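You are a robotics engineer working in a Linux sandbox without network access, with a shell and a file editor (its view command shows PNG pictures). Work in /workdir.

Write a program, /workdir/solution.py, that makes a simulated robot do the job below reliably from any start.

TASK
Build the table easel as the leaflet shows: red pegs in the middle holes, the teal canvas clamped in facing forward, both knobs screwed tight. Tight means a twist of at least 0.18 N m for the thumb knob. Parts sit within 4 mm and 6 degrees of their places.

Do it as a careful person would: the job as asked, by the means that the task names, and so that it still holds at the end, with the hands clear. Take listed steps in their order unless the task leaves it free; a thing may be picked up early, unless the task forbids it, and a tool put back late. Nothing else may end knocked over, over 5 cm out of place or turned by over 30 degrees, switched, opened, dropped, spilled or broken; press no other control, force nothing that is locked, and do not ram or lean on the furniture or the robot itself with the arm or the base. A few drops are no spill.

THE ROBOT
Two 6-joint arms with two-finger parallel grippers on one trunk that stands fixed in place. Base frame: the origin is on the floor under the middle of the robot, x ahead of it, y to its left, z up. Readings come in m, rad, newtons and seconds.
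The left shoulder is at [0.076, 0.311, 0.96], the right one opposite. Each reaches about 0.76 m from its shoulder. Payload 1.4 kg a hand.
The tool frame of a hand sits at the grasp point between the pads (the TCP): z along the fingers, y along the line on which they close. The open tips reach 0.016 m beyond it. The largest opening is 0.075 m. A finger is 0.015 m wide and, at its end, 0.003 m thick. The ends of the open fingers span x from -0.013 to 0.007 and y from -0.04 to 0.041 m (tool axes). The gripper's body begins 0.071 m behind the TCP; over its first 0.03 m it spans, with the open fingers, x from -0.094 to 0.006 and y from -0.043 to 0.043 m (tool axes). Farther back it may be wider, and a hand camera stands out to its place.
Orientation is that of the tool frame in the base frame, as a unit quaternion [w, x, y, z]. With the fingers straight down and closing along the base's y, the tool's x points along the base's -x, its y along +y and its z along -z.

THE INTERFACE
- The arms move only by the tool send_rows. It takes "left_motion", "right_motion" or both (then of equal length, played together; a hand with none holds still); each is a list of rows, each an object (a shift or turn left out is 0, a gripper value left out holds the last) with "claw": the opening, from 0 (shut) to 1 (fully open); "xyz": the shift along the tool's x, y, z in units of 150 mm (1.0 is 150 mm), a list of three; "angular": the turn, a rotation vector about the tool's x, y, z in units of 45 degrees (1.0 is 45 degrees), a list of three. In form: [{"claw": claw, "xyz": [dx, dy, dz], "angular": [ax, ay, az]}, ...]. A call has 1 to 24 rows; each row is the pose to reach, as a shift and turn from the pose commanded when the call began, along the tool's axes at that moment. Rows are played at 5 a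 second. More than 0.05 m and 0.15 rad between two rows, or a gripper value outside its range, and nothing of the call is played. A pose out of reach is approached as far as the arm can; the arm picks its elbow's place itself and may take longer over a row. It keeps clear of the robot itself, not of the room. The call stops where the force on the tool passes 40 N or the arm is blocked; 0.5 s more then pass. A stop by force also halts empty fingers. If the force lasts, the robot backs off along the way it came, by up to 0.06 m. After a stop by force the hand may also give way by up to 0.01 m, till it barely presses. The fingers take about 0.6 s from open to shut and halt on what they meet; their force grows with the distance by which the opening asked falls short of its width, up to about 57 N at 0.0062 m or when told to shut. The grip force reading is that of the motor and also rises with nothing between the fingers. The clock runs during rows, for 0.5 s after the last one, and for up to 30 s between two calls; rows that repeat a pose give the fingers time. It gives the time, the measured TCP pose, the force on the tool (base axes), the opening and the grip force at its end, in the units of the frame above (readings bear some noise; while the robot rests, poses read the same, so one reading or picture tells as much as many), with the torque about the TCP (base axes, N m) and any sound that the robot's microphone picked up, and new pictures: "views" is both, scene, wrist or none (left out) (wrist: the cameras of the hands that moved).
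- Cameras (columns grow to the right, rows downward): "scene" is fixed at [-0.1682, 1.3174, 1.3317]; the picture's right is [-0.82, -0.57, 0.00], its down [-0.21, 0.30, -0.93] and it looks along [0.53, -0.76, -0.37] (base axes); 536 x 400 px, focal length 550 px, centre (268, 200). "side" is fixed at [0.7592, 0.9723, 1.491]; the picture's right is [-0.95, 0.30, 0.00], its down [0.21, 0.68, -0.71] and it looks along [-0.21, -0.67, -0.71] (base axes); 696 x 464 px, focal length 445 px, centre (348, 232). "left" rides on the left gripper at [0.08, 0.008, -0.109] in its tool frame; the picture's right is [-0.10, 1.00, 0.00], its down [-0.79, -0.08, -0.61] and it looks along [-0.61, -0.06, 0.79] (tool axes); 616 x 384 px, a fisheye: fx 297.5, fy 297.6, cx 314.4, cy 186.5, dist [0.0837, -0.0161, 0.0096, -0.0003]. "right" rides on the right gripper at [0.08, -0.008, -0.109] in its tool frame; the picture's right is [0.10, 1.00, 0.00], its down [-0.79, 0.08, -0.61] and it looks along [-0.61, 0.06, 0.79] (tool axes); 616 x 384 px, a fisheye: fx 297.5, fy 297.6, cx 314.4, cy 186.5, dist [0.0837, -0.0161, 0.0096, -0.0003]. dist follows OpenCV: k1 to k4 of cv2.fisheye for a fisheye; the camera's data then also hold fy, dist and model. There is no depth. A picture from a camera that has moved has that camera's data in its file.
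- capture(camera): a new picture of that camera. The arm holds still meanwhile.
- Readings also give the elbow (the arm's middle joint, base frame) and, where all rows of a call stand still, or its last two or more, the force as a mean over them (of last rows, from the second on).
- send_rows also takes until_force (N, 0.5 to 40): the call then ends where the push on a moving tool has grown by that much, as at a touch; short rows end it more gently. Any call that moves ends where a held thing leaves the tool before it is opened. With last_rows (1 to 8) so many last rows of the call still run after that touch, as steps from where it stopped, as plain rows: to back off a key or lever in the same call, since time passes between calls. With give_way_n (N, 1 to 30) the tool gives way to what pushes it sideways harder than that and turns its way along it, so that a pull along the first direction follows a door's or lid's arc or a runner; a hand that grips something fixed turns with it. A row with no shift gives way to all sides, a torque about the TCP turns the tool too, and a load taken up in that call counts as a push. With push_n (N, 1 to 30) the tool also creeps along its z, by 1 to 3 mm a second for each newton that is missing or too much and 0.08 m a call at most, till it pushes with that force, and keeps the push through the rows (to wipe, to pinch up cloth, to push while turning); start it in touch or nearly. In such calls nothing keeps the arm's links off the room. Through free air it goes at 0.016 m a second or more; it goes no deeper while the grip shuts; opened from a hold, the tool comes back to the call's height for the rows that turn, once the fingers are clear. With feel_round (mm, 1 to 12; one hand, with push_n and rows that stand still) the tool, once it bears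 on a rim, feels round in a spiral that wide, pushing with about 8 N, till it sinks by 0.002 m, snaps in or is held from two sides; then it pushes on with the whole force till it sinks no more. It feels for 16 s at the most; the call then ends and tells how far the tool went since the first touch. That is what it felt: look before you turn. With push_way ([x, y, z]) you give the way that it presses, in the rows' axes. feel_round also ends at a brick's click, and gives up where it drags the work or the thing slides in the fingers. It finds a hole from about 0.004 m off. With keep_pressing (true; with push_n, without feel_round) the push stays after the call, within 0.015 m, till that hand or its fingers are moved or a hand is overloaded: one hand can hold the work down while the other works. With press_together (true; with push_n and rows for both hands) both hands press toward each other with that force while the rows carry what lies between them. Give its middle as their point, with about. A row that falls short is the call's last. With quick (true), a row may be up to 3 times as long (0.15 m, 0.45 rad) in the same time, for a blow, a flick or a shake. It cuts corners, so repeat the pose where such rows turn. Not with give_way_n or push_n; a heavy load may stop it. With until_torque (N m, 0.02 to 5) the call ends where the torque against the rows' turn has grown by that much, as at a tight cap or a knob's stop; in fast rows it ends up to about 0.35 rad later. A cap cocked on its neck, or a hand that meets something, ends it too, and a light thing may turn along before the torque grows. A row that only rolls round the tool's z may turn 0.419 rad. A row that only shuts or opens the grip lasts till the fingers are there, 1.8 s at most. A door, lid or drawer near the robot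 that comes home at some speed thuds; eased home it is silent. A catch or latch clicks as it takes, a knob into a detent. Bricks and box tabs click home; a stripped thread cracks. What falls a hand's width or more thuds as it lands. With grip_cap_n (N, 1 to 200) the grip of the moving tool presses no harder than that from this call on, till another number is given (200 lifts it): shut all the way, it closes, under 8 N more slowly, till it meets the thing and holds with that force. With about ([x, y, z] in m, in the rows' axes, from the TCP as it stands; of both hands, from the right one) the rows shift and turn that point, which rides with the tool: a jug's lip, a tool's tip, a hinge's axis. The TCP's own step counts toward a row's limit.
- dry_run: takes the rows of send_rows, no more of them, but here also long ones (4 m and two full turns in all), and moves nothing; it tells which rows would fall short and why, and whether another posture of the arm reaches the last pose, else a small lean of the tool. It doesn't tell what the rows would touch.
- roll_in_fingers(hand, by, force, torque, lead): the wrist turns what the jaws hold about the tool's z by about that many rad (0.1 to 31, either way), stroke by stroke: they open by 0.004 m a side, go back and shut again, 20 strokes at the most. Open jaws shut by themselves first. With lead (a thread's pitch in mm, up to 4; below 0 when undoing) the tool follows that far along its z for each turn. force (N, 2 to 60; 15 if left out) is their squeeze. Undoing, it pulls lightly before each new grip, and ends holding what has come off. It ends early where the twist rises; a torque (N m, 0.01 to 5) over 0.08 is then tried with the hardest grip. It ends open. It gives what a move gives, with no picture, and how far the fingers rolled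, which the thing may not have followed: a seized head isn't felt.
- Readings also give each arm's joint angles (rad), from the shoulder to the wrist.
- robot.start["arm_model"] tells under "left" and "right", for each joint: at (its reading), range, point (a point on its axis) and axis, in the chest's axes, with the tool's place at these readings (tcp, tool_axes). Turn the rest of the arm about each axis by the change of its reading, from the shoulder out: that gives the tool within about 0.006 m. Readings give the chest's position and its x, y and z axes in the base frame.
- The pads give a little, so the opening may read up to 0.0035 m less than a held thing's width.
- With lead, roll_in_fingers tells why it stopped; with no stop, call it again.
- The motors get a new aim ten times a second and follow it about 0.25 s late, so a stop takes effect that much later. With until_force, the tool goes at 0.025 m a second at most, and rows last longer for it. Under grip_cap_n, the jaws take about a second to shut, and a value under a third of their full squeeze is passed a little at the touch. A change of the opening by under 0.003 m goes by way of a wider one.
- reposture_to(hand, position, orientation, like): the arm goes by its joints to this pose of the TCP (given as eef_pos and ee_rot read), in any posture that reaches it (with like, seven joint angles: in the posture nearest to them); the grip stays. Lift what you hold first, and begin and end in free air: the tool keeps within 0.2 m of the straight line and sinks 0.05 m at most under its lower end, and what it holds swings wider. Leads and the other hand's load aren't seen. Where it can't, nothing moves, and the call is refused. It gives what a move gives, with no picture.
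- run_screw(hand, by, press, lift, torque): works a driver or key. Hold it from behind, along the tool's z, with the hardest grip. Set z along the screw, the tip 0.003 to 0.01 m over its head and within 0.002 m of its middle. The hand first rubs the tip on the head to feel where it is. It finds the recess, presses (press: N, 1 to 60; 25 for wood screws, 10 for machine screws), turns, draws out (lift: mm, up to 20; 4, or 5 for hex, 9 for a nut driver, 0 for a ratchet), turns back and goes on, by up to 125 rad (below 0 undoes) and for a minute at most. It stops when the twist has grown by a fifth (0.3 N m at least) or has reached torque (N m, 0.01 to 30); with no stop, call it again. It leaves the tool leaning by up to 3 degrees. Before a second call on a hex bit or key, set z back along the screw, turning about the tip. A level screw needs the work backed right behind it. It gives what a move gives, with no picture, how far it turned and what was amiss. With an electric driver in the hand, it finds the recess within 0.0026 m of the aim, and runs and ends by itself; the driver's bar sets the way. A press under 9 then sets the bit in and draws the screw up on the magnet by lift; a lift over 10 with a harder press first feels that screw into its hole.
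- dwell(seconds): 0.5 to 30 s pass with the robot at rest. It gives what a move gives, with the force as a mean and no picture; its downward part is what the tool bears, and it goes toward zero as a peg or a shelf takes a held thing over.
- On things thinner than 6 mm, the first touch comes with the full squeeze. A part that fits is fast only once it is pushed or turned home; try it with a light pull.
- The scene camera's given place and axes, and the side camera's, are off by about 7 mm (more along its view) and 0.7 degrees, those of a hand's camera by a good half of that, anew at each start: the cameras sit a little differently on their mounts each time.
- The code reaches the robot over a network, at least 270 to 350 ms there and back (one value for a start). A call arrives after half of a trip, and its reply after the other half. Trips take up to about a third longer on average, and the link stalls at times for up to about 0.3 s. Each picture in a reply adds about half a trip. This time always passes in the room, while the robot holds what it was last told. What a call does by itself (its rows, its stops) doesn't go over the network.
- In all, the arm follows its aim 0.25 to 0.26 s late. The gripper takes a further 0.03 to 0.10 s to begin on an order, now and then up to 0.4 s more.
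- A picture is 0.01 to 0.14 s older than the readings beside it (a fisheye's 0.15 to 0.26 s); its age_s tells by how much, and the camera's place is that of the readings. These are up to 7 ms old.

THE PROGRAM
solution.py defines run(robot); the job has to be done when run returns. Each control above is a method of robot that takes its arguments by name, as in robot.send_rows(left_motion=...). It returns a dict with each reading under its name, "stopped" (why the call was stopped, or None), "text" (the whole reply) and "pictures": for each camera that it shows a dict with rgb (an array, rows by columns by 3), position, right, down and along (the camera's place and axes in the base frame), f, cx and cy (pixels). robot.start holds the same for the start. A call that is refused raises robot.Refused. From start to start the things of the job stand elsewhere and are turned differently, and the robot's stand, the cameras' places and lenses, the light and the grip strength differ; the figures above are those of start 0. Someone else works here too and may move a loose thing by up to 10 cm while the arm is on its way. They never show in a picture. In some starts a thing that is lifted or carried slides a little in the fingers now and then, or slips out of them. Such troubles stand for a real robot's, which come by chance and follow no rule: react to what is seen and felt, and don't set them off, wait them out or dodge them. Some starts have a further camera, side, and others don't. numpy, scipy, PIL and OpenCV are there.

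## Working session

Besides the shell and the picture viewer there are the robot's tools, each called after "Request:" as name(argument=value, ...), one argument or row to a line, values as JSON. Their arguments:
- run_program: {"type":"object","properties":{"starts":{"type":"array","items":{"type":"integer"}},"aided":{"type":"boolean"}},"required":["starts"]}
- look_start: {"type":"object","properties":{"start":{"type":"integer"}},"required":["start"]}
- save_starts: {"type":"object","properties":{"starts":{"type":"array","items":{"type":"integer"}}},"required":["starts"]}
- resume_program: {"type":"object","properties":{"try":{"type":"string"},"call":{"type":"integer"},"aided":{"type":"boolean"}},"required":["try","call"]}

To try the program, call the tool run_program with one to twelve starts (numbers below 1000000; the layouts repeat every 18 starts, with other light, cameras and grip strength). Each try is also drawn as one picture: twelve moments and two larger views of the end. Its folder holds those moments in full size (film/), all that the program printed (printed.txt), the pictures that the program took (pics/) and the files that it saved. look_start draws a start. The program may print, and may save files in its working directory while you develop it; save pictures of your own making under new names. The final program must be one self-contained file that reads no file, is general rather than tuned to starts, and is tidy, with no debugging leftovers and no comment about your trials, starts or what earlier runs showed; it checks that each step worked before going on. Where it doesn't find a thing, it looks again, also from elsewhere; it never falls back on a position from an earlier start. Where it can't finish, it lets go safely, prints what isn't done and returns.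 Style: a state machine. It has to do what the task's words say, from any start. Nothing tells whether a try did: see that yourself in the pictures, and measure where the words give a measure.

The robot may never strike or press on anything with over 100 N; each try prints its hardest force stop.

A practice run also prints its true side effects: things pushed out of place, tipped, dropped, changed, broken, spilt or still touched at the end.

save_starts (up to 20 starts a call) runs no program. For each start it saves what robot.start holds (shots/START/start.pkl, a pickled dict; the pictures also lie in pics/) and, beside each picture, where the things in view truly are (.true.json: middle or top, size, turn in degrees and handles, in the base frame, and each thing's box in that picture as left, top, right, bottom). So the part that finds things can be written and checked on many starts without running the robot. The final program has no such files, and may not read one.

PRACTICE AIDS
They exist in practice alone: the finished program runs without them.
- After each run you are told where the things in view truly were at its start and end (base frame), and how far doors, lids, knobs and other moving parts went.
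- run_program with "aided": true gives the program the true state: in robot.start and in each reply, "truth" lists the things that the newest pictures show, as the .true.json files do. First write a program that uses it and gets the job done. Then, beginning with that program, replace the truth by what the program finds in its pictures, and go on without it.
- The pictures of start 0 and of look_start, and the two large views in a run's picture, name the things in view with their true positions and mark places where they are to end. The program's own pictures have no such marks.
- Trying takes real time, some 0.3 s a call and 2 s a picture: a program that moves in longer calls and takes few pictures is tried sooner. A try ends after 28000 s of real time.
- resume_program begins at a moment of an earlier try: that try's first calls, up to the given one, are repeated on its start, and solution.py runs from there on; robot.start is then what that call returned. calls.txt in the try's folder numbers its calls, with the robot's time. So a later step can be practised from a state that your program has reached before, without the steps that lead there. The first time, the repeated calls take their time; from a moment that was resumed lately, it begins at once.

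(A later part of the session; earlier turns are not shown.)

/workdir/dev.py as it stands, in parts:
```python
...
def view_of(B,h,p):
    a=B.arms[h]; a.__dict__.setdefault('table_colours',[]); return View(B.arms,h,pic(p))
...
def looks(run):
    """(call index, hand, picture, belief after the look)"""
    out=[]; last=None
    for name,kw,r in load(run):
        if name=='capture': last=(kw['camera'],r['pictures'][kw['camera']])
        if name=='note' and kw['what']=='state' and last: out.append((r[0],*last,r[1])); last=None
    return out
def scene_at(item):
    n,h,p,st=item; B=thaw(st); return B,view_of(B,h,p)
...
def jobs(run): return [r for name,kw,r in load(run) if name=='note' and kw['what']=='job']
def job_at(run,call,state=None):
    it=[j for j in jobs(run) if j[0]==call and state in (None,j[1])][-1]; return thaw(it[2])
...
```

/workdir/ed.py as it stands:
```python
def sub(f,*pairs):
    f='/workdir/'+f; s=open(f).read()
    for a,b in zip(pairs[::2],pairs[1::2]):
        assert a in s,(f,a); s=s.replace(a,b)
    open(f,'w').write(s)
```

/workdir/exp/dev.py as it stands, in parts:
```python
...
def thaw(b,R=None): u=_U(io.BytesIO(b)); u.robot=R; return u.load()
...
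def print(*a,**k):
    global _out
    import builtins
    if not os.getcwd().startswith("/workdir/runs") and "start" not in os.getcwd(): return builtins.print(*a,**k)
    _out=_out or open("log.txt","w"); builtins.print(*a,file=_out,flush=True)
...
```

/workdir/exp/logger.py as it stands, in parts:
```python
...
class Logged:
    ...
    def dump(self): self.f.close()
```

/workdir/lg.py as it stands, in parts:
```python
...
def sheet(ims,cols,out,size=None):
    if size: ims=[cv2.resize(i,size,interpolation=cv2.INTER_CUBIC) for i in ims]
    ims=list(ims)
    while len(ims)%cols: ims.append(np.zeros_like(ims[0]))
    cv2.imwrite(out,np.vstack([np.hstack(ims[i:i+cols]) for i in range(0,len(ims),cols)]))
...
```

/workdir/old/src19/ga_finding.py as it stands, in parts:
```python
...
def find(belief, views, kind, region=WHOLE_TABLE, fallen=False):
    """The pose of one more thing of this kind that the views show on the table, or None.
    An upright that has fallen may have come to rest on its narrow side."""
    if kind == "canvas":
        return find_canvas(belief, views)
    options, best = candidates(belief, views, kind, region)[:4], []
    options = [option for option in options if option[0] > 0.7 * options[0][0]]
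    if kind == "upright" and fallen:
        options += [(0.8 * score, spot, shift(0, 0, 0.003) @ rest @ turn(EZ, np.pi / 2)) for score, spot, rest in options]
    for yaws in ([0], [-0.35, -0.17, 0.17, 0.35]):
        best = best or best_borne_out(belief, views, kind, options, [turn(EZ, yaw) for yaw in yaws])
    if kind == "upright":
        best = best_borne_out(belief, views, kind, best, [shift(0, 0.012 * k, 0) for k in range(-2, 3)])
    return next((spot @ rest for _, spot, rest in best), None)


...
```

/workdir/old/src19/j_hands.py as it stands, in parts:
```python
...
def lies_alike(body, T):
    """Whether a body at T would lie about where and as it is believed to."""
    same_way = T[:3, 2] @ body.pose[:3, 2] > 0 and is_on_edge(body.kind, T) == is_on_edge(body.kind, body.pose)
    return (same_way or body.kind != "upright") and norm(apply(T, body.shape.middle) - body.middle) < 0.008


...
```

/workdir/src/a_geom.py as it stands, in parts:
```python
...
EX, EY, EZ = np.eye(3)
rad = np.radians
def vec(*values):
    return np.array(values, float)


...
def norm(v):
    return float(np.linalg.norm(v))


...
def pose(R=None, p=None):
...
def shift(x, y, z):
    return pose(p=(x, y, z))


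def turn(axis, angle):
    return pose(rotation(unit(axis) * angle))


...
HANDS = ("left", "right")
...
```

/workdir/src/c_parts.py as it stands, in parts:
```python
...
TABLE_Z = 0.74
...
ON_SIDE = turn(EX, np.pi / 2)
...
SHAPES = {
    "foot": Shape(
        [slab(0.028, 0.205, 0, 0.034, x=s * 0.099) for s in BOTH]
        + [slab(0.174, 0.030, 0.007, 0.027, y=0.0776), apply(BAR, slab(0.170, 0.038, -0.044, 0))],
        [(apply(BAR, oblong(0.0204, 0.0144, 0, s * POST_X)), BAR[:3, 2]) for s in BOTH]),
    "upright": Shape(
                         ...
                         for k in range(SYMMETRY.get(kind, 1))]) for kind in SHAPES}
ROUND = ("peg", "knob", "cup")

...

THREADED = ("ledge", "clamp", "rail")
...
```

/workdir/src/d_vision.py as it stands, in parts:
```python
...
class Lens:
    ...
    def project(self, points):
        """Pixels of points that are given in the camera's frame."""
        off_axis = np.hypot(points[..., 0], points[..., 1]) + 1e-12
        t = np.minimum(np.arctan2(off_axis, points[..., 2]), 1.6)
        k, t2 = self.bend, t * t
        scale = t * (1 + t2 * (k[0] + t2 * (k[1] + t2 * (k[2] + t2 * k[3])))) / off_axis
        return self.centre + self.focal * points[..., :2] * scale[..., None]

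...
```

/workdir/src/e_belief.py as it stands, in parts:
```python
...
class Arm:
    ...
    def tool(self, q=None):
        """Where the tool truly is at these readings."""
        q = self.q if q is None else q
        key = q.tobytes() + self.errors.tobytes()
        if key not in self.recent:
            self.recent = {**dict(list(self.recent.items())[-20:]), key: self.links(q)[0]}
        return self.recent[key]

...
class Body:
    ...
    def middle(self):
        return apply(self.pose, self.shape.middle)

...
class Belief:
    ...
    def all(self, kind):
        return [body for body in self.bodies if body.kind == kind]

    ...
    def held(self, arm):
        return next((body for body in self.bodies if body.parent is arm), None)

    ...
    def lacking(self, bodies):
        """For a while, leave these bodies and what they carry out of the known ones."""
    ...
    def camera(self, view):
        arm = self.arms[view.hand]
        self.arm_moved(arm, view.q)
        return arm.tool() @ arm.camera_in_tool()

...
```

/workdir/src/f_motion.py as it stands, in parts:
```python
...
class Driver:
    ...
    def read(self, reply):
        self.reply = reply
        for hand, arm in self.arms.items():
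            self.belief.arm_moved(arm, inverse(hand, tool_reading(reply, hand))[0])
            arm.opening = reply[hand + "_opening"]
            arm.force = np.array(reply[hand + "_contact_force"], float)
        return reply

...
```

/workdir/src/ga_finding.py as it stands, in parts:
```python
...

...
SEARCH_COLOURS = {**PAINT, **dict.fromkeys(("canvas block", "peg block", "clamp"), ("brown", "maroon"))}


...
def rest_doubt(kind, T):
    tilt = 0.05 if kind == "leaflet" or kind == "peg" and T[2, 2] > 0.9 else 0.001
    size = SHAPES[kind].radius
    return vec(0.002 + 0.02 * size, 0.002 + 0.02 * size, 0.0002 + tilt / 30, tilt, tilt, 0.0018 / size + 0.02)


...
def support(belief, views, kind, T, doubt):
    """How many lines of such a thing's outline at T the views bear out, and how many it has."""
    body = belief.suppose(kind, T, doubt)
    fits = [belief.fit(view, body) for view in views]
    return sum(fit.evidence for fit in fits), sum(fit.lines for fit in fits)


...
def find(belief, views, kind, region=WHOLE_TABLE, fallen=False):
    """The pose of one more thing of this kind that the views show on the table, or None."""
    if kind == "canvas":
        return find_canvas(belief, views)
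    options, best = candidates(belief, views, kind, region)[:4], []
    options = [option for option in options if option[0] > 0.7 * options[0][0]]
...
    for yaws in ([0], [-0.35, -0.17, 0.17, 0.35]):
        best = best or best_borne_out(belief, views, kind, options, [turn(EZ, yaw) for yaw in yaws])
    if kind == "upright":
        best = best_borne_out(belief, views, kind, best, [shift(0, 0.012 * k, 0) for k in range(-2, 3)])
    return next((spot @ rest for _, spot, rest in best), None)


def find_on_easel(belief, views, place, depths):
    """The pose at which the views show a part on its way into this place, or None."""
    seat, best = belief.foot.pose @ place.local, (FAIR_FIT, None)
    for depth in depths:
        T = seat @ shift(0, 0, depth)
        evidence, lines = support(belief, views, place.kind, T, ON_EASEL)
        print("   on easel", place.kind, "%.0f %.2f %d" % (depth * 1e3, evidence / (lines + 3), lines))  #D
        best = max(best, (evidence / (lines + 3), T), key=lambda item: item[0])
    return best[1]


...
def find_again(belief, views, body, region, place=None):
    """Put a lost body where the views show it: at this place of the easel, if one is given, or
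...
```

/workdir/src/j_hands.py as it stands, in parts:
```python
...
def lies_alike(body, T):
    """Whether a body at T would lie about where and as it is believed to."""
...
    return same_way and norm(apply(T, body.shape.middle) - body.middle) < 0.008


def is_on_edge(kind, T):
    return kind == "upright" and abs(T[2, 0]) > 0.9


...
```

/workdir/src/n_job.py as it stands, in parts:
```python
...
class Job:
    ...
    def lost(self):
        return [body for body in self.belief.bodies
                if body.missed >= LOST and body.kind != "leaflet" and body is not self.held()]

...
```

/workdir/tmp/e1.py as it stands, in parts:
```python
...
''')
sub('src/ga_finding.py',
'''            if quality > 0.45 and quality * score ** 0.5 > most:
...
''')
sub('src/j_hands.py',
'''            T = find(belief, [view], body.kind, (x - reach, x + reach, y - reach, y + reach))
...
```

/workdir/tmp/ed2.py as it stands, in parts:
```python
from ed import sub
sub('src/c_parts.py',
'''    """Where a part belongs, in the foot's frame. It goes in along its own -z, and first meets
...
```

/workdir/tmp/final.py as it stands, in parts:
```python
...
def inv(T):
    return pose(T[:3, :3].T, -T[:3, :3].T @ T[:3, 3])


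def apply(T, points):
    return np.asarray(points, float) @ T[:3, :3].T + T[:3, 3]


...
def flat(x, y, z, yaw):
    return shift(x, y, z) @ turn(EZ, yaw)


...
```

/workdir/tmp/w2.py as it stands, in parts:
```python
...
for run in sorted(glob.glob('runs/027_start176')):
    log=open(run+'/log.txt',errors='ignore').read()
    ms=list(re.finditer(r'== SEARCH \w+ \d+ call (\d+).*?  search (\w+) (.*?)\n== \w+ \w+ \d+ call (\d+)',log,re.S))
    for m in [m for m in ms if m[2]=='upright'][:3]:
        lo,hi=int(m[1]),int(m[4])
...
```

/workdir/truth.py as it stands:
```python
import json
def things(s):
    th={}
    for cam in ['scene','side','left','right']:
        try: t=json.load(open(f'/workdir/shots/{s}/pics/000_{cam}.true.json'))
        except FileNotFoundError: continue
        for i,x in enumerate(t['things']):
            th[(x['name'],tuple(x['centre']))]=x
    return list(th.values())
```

```bash
cd /workdir && export OMP_NUM_THREADS=1 OPENBLAS_NUM_THREADS=1 PYTHONPATH=$PYTHONPATH:/workdir && cat > tmp/e3.py <<'EOF'
from ed import sub
sub('src/ga_finding.py',
'''SEARCH_COLOURS =''','''
# The further ways in which a part may come to rest when it has fallen.
TUMBLED = {kind: [shift(0, 0, 2 * SHAPES[kind].half[2]) @ turn(EX, np.pi)]
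           + [turn(EZ, yaw) @ shift(0, SHAPES[kind].half[2], radius) @ ON_SIDE for yaw in rad(range(0, 180, 20))]
           for kind, (_, radius) in WIDEST.items()}
TUMBLED["upright"] = [shift(0, 0, 0.010) @ ON_SIDE @ turn(EZ, np.pi / 2)]
SEARCH_COLOURS =''',
'''    """The pose of one more thing of this kind that the views show on the table, or None.
    An upright that has fallen may have come to rest on its narrow side."""''',
'''    """The pose of one more thing of this kind that the views show on the table, or None."""''',
'''    if kind == "upright" and fallen:
        options += [(0.8 * score, spot, shift(0, 0, 0.003) @ rest @ turn(EZ, np.pi / 2)) for score, spot, rest in options]
''','''    options += [(0.8 * score, spot, rest) for score, spot, _ in options if fallen for rest in TUMBLED.get(kind, ())]
''')
sub('src/c_parts.py',
'''ROUND = ("peg", "knob", "cup")

''','''ROUND = ("peg", "knob", "cup")

# The level and the radius at which a knob and a cup are widest.
WIDEST = {"knob": (0.0113, 0.0136), "cup": (0.0205, 0.019)}
''')
sub('src/j_hands.py',
'''    same_way = T[:3, 2] @ body.pose[:3, 2] > 0 and is_on_edge(body.kind, T) == is_on_edge(body.kind, body.pose)
    return (same_way or body.kind != "upright") and norm(''','''    same_way = T[:3, 2] @ body.pose[:3, 2] > 0.5 and is_on_edge(body.kind, T) == is_on_edge(body.kind, body.pose)
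    return same_way and norm(''')
EOF
python3 tmp/e3.py; grep -n "^def rad\|^rad" -A2 src/a_geom.py; cat > tmp/w4.py <<'EOF'
from dev import *
import builtins,io,contextlib
np.set_printoptions(precision=1,suppress=True)
for run in sorted(glob.glob('runs/02[678]_*'))[int(sys.argv[1])::2]:
    log=open(run+'/log.txt',errors='ignore').read()
    ms=list(re.finditer(r'== SEARCH \w+ \d+ call (\d+).*?  search (\w+) (.*?)\n== \w+ \w+ \d+ call (\d+)',log,re.S))
    for m in [m for m in ms if m[2] in('cup','knob') and 'on easel' not in m[3]][:5]:
        lo,hi=int(m[1]),int(m[4])
        J=job_at(run,lo,'SEARCH'); its=[it for it in looks(run) if lo<it[0]<=hi]
        body=[b for b in J.lost() if b.kind==m[2]][0]; k=J.belief.bodies.index(body); x,y,_=body.middle
        B=thaw(its[-1][3]); body=B.bodies[k]; views=[]
        for it in its:
            B2=thaw(it[3])
            for h in HANDS: B.arms[h].q,B.arms[h].opening=B2.arms[h].q,B2.arms[h].opening
            views.append(view_of(B,it[1],it[2]))
        body.handled=True; t=time.process_time()
        with contextlib.redirect_stdout(io.StringIO()) as f:
            ok=find_again(B,views,body,vec(x-.15,x+.15,y-.15,y+.15)+0.03*vec(-1,1,-1,1))
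        c=[l.split() for l in f.getvalue().splitlines() if 'cand' in l]; n=len(c)//20 or 1
        q=[float(l[3]) for l in c]
        builtins.print(run[5:],m[2],lo,ok,body.middle*1e3,'z %.0f'%body.pose[2,2],'up',q[:n],'down',q[n::19][:n],'side %.2f'%max([v for i,v in enumerate(q[n:]) if i%19]+[0]),'%.1fs'%(time.process_time()-t),'| was',m[3][28:130])
EOF
(python3 tmp/w4.py 0 > tmp/o1.txt 2>&1 &  python3 tmp/w4.py 1 > tmp/o2.txt 2>&1; wait); cat tmp/o1.txt tmp/o2.txt | cut -c1-240
```

```text
17:rad = np.radians
18-
19-
027_start182 knob 91 True [ 742.9 -157.2  750. ] z 1 up [0.9] down [0.86] side 0.77 0.6s | was  [([0.488, -0.248, 0.75], 5.0, 0), ([0.729, -0.153, 0.75], 153.0, 0)]
027_start182 knob 115 True [ 773.  -253.3  750. ] z 1 up [0.93] down [0.87] side 0.85 0.5s | was  [([0.488, -0.248, 0.75], 5.0, 0), ([0.759, -0.249, 0.75], 131.0, 0)]
027_start182 knob 622 True [ 487.3 -105.   750. ] z 1 up [0.69] down [0.75] side 0.70 0.5s | was  [([0.474, -0.103, 0.75], 152.0, 180), ([0.685, -0.293, 0.75], 129.0, 0)]
027_start182 knob 643 True [ 486.6 -105.7  750. ] z 1 up [0.94] down [0.92] side 0.72 0.5s | was  [([0.475, -0.102, 0.75], 152.0, 180), ([0.685, -0.293, 0.75], 129.0, 0)]
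027_start182 knob 673 True [ 491.4 -105.   750. ] z 1 up [0.88] down [0.86] side 0.68 0.5s | was  [([0.479, -0.102, 0.75], 152.0, 180), ([0.685, -0.293, 0.75], 129.0, 0)]
027_start189 knob 65 True [701.7 -48.4 750. ] z 1 up [0.83] down [0.79] side 0.72 0.5s | was  [([0.563, -0.288, 0.75], -9.0, 0), ([0.704, -0.061, 0.75], -170.0, 0)]
027_start189 knob 90 True [722.7  15.5 750. ] z 1 up [0.83] down [0.76] side 0.67 0.6s | was  [([0.563, -0.288, 0.75], -9.0, 0), ([0.725, -0.001, 0.75], -169.0, 0)]
028_start195 cup 963 True [ 441.  -147.4  754. ] z 1 up [0.6] down [0.3] side 0.52 0.4s | was  [([0.434, -0.211, 0.754], 21.0, 0), ([0.444, -0.159, 0.754], -150.0, 180)]
028_start195 cup 984 True [ 446.9 -150.1  754. ] z -1 up [0.45] down [0.75] side 0.61 0.4s | was  [([0.434, -0.211, 0.754], 21.0, 0), ([0.444, -0.159, 0.754], -150.0, 180)]
028_start195 cup 1003 True [ 442.5 -148.7  754. ] z 1 up [0.65] down [0.66] side 0.45 0.5s | was  [([0.434, -0.211, 0.754], 21.0, 0), ([0.446, -0.157, 0.754], -148.0, 180)]
028_start195 cup 1075 True [ 446.3 -149.6  753.9] z 1 up [0.71] down [0.61] side 0.57 0.5s | was  [([0.428, 0.033, 0.85], 111.0, 7), ([0.446, -0.157, 0.754], -148.0, 180)]
028_start195 cup 1091 True [ 444.4 -147.9  754. ] z 1 up [0.55] down [0.28] side 0.47 0.6s | was  [([0.428, 0.033, 0.85], 111.0, 7), ([0.446, -0.157, 0.754], -148.0, 180)]
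028_start200 knob 121 True [ 754.9 -142.3  750. ] z 1 up [0.83] down [0.52] side 0.74 0.5s | was  [([0.488, -0.248, 0.75], 5.0, 0), ([0.742, -0.139, 0.75], 155.0, 0)]
028_start200 knob 146 True [ 788.1 -200.3  750. ] z 1 up [0.9] down [0.84] side 0.83 0.5s | was  [([0.488, -0.248, 0.75], 5.0, 0), ([0.773, -0.199, 0.75], 162.0, 0)]
028_start200 knob 165 True [ 796.2 -227.3  750. ] z 1 up [0.86] down [0.85] side 0.79 0.5s | was  [([0.488, -0.248, 0.75], 5.0, 0), ([0.781, -0.225, 0.75], 163.0, 0)]
026_start174 cup 988 True [ 470.8 -103.9  754. ] z 1 up [0.87] down [0.67] side 0.58 0.5s | was  [([0.458, -0.353, 0.754], -38.0, 0), ([0.475, -0.098, 0.754], 35.0, 0)]
028_start203 knob 445 True [ 393.2 -117.3  750.1] z 1 up [0.85] down [0.8] side 0.74 0.6s | was  [([0.391, -0.113, 0.75], -3.0, 0), ([0.351, -0.165, 0.75], -51.0, 0)]
```

```bash
cd /workdir && export OMP_NUM_THREADS=1 OPENBLAS_NUM_THREADS=1 PYTHONPATH=$PYTHONPATH:/workdir && cat > tmp/w5.py <<'EOF'
from dev import *
import builtins,io,contextlib
np.set_printoptions(precision=1,suppress=True)
ims=[]
for run in sorted(glob.glob('runs/02[678]_*'))[int(sys.argv[1])::2]:
    log=open(run+'/log.txt',errors='ignore').read()
    L={it[0]:it for it in looks(run)}
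    for m in re.finditer(r'  take (cup|knob) [\d.]+ \w+ (\d+).*?\n(.*?)(grip miss|Trouble)',log,re.S):
        out=[]
        for c in re.findall(r'look [lr] (\d+)',m[3])[-2:]:
            if int(c) not in L: continue
            B,v=scene_at(L[int(c)]); tool=B.arms[v.hand].tool()
            b=min([b for b in B.all(m[1]) if b.parent is None],key=lambda b:norm(b.middle-tool[:3,3]))
            spot=flat(*b.middle[:2],TABLE_Z,0); q=[]
            with B.lacking([b]):
                for rest in [np.eye(4)]+TUMBLED[m[1]][:1]:
                    e,l=support(B,[v],m[1],spot@rest,rest_doubt(m[1],spot@rest)*vec(2,2,1,1,1,1)); q.append(e/(l+3))
            out.append('%s up %.2f down %.2f (%d)'%(c,*q,l))
            if run.endswith(('182','195')):
                u=v.project(apply(inv(B.camera(v)),b.middle)); im=cv2.resize(cv2.getRectSubPix((255*(v.image[:,:,::-1]/255).clip(0,1)**0.6).astype(np.uint8),(130,130),tuple(u)),(220,220),interpolation=cv2.INTER_CUBIC)
                cv2.putText(im,run[-3:]+' '+c,(3,14),0,0.5,(0,255,255)); 
                if (m[1]=='knob')==run.endswith('182'): ims.append(im)
        builtins.print(run[-3:],m[1],m[2],' | '.join(out))
if ims: sheet(ims[:21],7,'tmp/a%s.png'%sys.argv[1])
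EOF
rm -f tmp/a0.png tmp/a1.png; (python3 tmp/w5.py 0 > tmp/o1.txt 2>&1 &  python3 tmp/w5.py 1 > tmp/o2.txt 2>&1; wait); cat tmp/o1.txt tmp/o2.txt | grep -a "^182 knob\|^195 cup"; cat tmp/o1.txt tmp/o2.txt | grep -av "^182 knob\|^195 cup" | python3 -c "
import sys,re,numpy as np
d={'cup':[],'knob':[]}
for l in sys.stdin:
    for u,w in re.findall(r'up ([\d.]+) down ([\d.]+)',l): d[l.split()[1]].append((float(u),float(u)-float(w)))
for k,v in d.items(): v=np.array(v); print(k,len(v),np.sort(v[:,0])[:12],np.sort(v[:,1]).round(2)[:14],np.median(v,0))
"; python3 -c "
import cv2,glob,numpy as np
I=[cv2.imread(f) for f in glob.glob('tmp/a[01].png')]; w=max(i.shape[1] for i in I)
cv2.imwrite('tmp/a.png',np.vstack([np.pad(i,((0,0),(0,w-i.shape[1]),(0,0))) for i in I]))"
```

```text
182 knob 3 595 up 0.84 down 0.78 (46) | 597 up 0.79 down 0.74 (49)
182 knob 9 613 up 0.66 down 0.53 (38) | 615 up 0.60 down 0.50 (37)
182 knob 11 633 up 0.47 down 0.69 (38) | 635 up 0.34 down 0.63 (41)
182 knob 7 661 up 0.65 down 0.73 (44) | 663 up 0.54 down 0.72 (42)
182 knob 9 689 up 0.53 down 0.70 (39) | 691 up 0.44 down 0.63 (38)
182 knob 11 874 up 0.56 down 0.80 (38) | 876 up 0.44 down 0.77 (40)
182 knob 7 1066 up 0.84 down 0.88 (43) | 1068 up 0.68 down 0.79 (41)
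182 knob 7 1132 up 0.35 down 0.38 (41) | 1134 up 0.26 down 0.31 (39)
182 knob 9 1168 up 0.30 down 0.34 (39)
182 knob 11 1177 up 0.26 down 0.24 (39)
195 cup 7 956 up 0.69 down 0.05 (22) | 958 up 0.67 down 0.08 (22)
195 cup 7 976 up 0.75 down 0.13 (14) | 978 up 0.67 down 0.18 (13)
195 cup 9 997 up 0.42 down 0.21 (22) | 999 up 0.40 down 0.34 (21)
195 cup 9 1017 up 0.70 down 0.18 (21) | 1019 up 0.70 down 0.24 (20)
195 cup 7 1073 up 0.28 down 0.24 (22) | 1075 up 0.37 down 0.31 (22)
195 cup 9 1087 up 0.36 down 0.24 (22) | 1089 up 0.40 down 0.34 (22)
195 cup 6 1103 up 0.90 down 0.73 (12) | 1105 up 0.70 down 0.57 (13)
cup 128 [0.4  0.46 0.51 0.51 0.52 0.55 0.56 0.56 0.56 0.58 0.59 0.6 ] [0.02 0.07 0.11 0.15 0.16 0.16 0.19 0.24 0.27 0.27 0.28 0.3  0.31 0.32] [0.73 0.58]
knob 144 [0.   0.   0.19 0.38 0.4  0.42 0.42 0.43 0.43 0.44 0.45 0.47] [-0.39 -0.38 -0.02 -0.02 -0.01  0.    0.    0.01  0.01  0.01  0.01  0.02
  0.02  0.03] [0.63 0.13]
```

View /workdir/tmp/a.png

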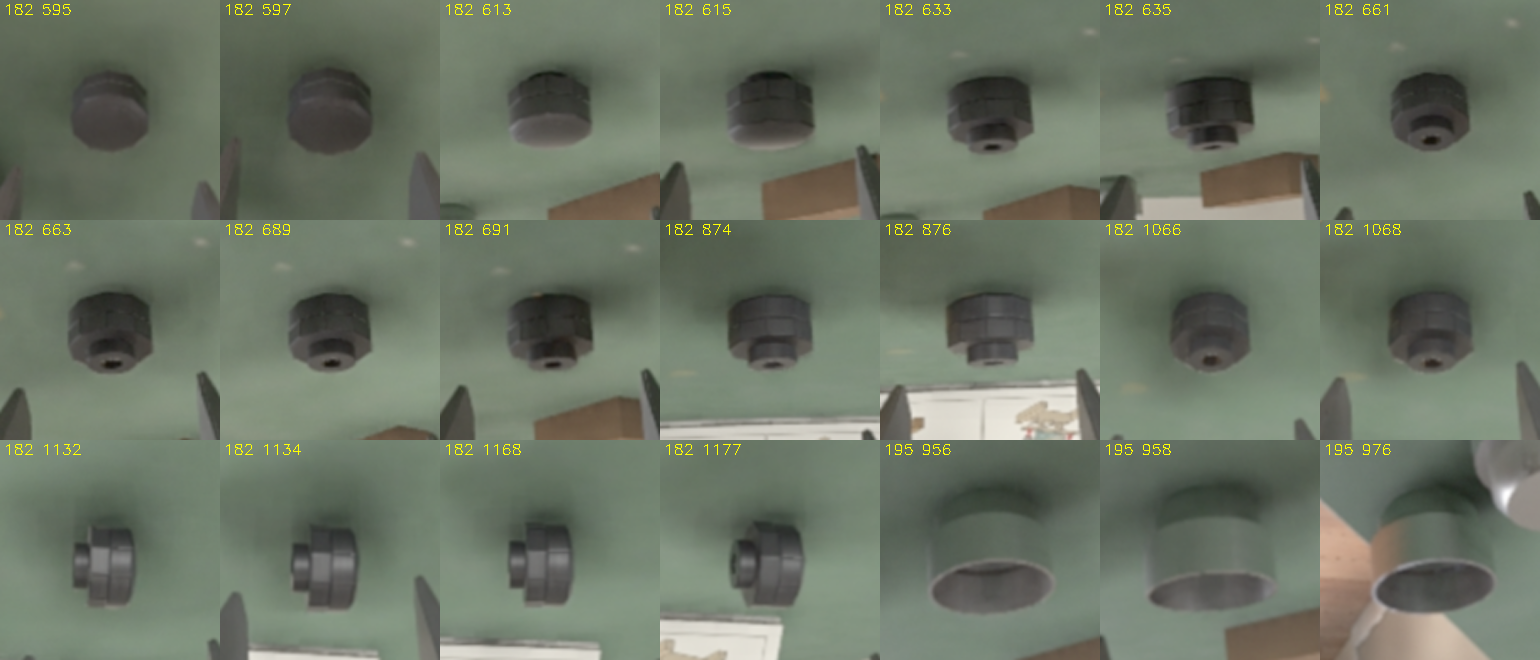

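```bash
cd /workdir && export OMP_NUM_THREADS=1 OPENBLAS_NUM_THREADS=1 PYTHONPATH=$PYTHONPATH:/workdir && cat > tmp/w6.py <<'EOF'
from dev import *
import pickle
ims=[]; keep={}
L=looks('runs/028_start195'); keep['195']=[it for it in L if 950<it[0]<1140]
for it in L:
    if it[0] in (966,969,972,987,990,993,995,997,999,1073,1075,1087,1089,1103,1105,1111,1112,1113,1115,1116,1078,1080,1081,1083):
        B,v=scene_at(it); P=vec(.445,-.149,.754); h=B.held(B.arms[v.hand]); P=h.middle if h else P
        u=v.project(apply(inv(B.camera(v)),P)); im=cv2.resize(cv2.getRectSubPix((255*(v.image[:,:,::-1]/255).clip(0,1)**0.8).astype(np.uint8),(130,130),tuple(u)),(220,220),interpolation=cv2.INTER_CUBIC)
        cv2.putText(im,str(it[0]),(3,14),0,0.5,(0,255,255)); ims.append(im)
sheet(ims[:21],7,'tmp/a.png')
keep['182']=[it for it in looks('runs/027_start182') if it[0] in (595,597,613,615,633,635,661,663,689,691,874,876,1066,1068,1132,1134,1168,1177)]
keep['j182']=[j for j in jobs('runs/027_start182') if 620<j[0]<700 or j[0]>1100]
keep['j195']=[j for j in jobs('runs/028_start195') if 940<j[0]<1110]
pickle.dump(keep,open('tmp/keep.pkl','wb'))
EOF
python3 tmp/w6.py; grep -n "plain_above" -B3 -A3 src/b_shapes.py | head -50
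```

```text
73-
74-class Shape:
75-    """Convex solids, plus the rims of holes as (outline, normal of the face that they lie in).
76:    Edges below the level plain_above do not show in pictures."""
77-
78:    def __init__(self, solids, rims=(), crease=rad(25), plain_above=-1.0):
79:        self.rims, self.plain_above = rims, plain_above
80-        self.solids = [Solid(corners) for corners in solids]
81-        self.corners = np.vstack([s.corners for s in self.solids])
82-        self.middle = (self.corners.min(0) + self.corners.max(0)) / 2
--
129-        first, second = self.normals
130-        a, b = (((eye - self.points) * n).sum(1, keepdims=True) for n in self.normals)
131-        contour = ((a > 0) != (b > 0))[:, 0] & ~self.rim
132:        k = np.flatnonzero((contour | self.sharp & (a > 0)[:, 0]) & (self.points[:, 2] > self.plain_above))
133-        first, second, a, b = first[k], second[k], a[k], b[k]
134-        outward = np.where(((a > 0) != (b > 0)), first * np.abs(b) + second * np.abs(a), first + second)
135-        outward /= np.linalg.norm(outward, axis=1, keepdims=True)
```

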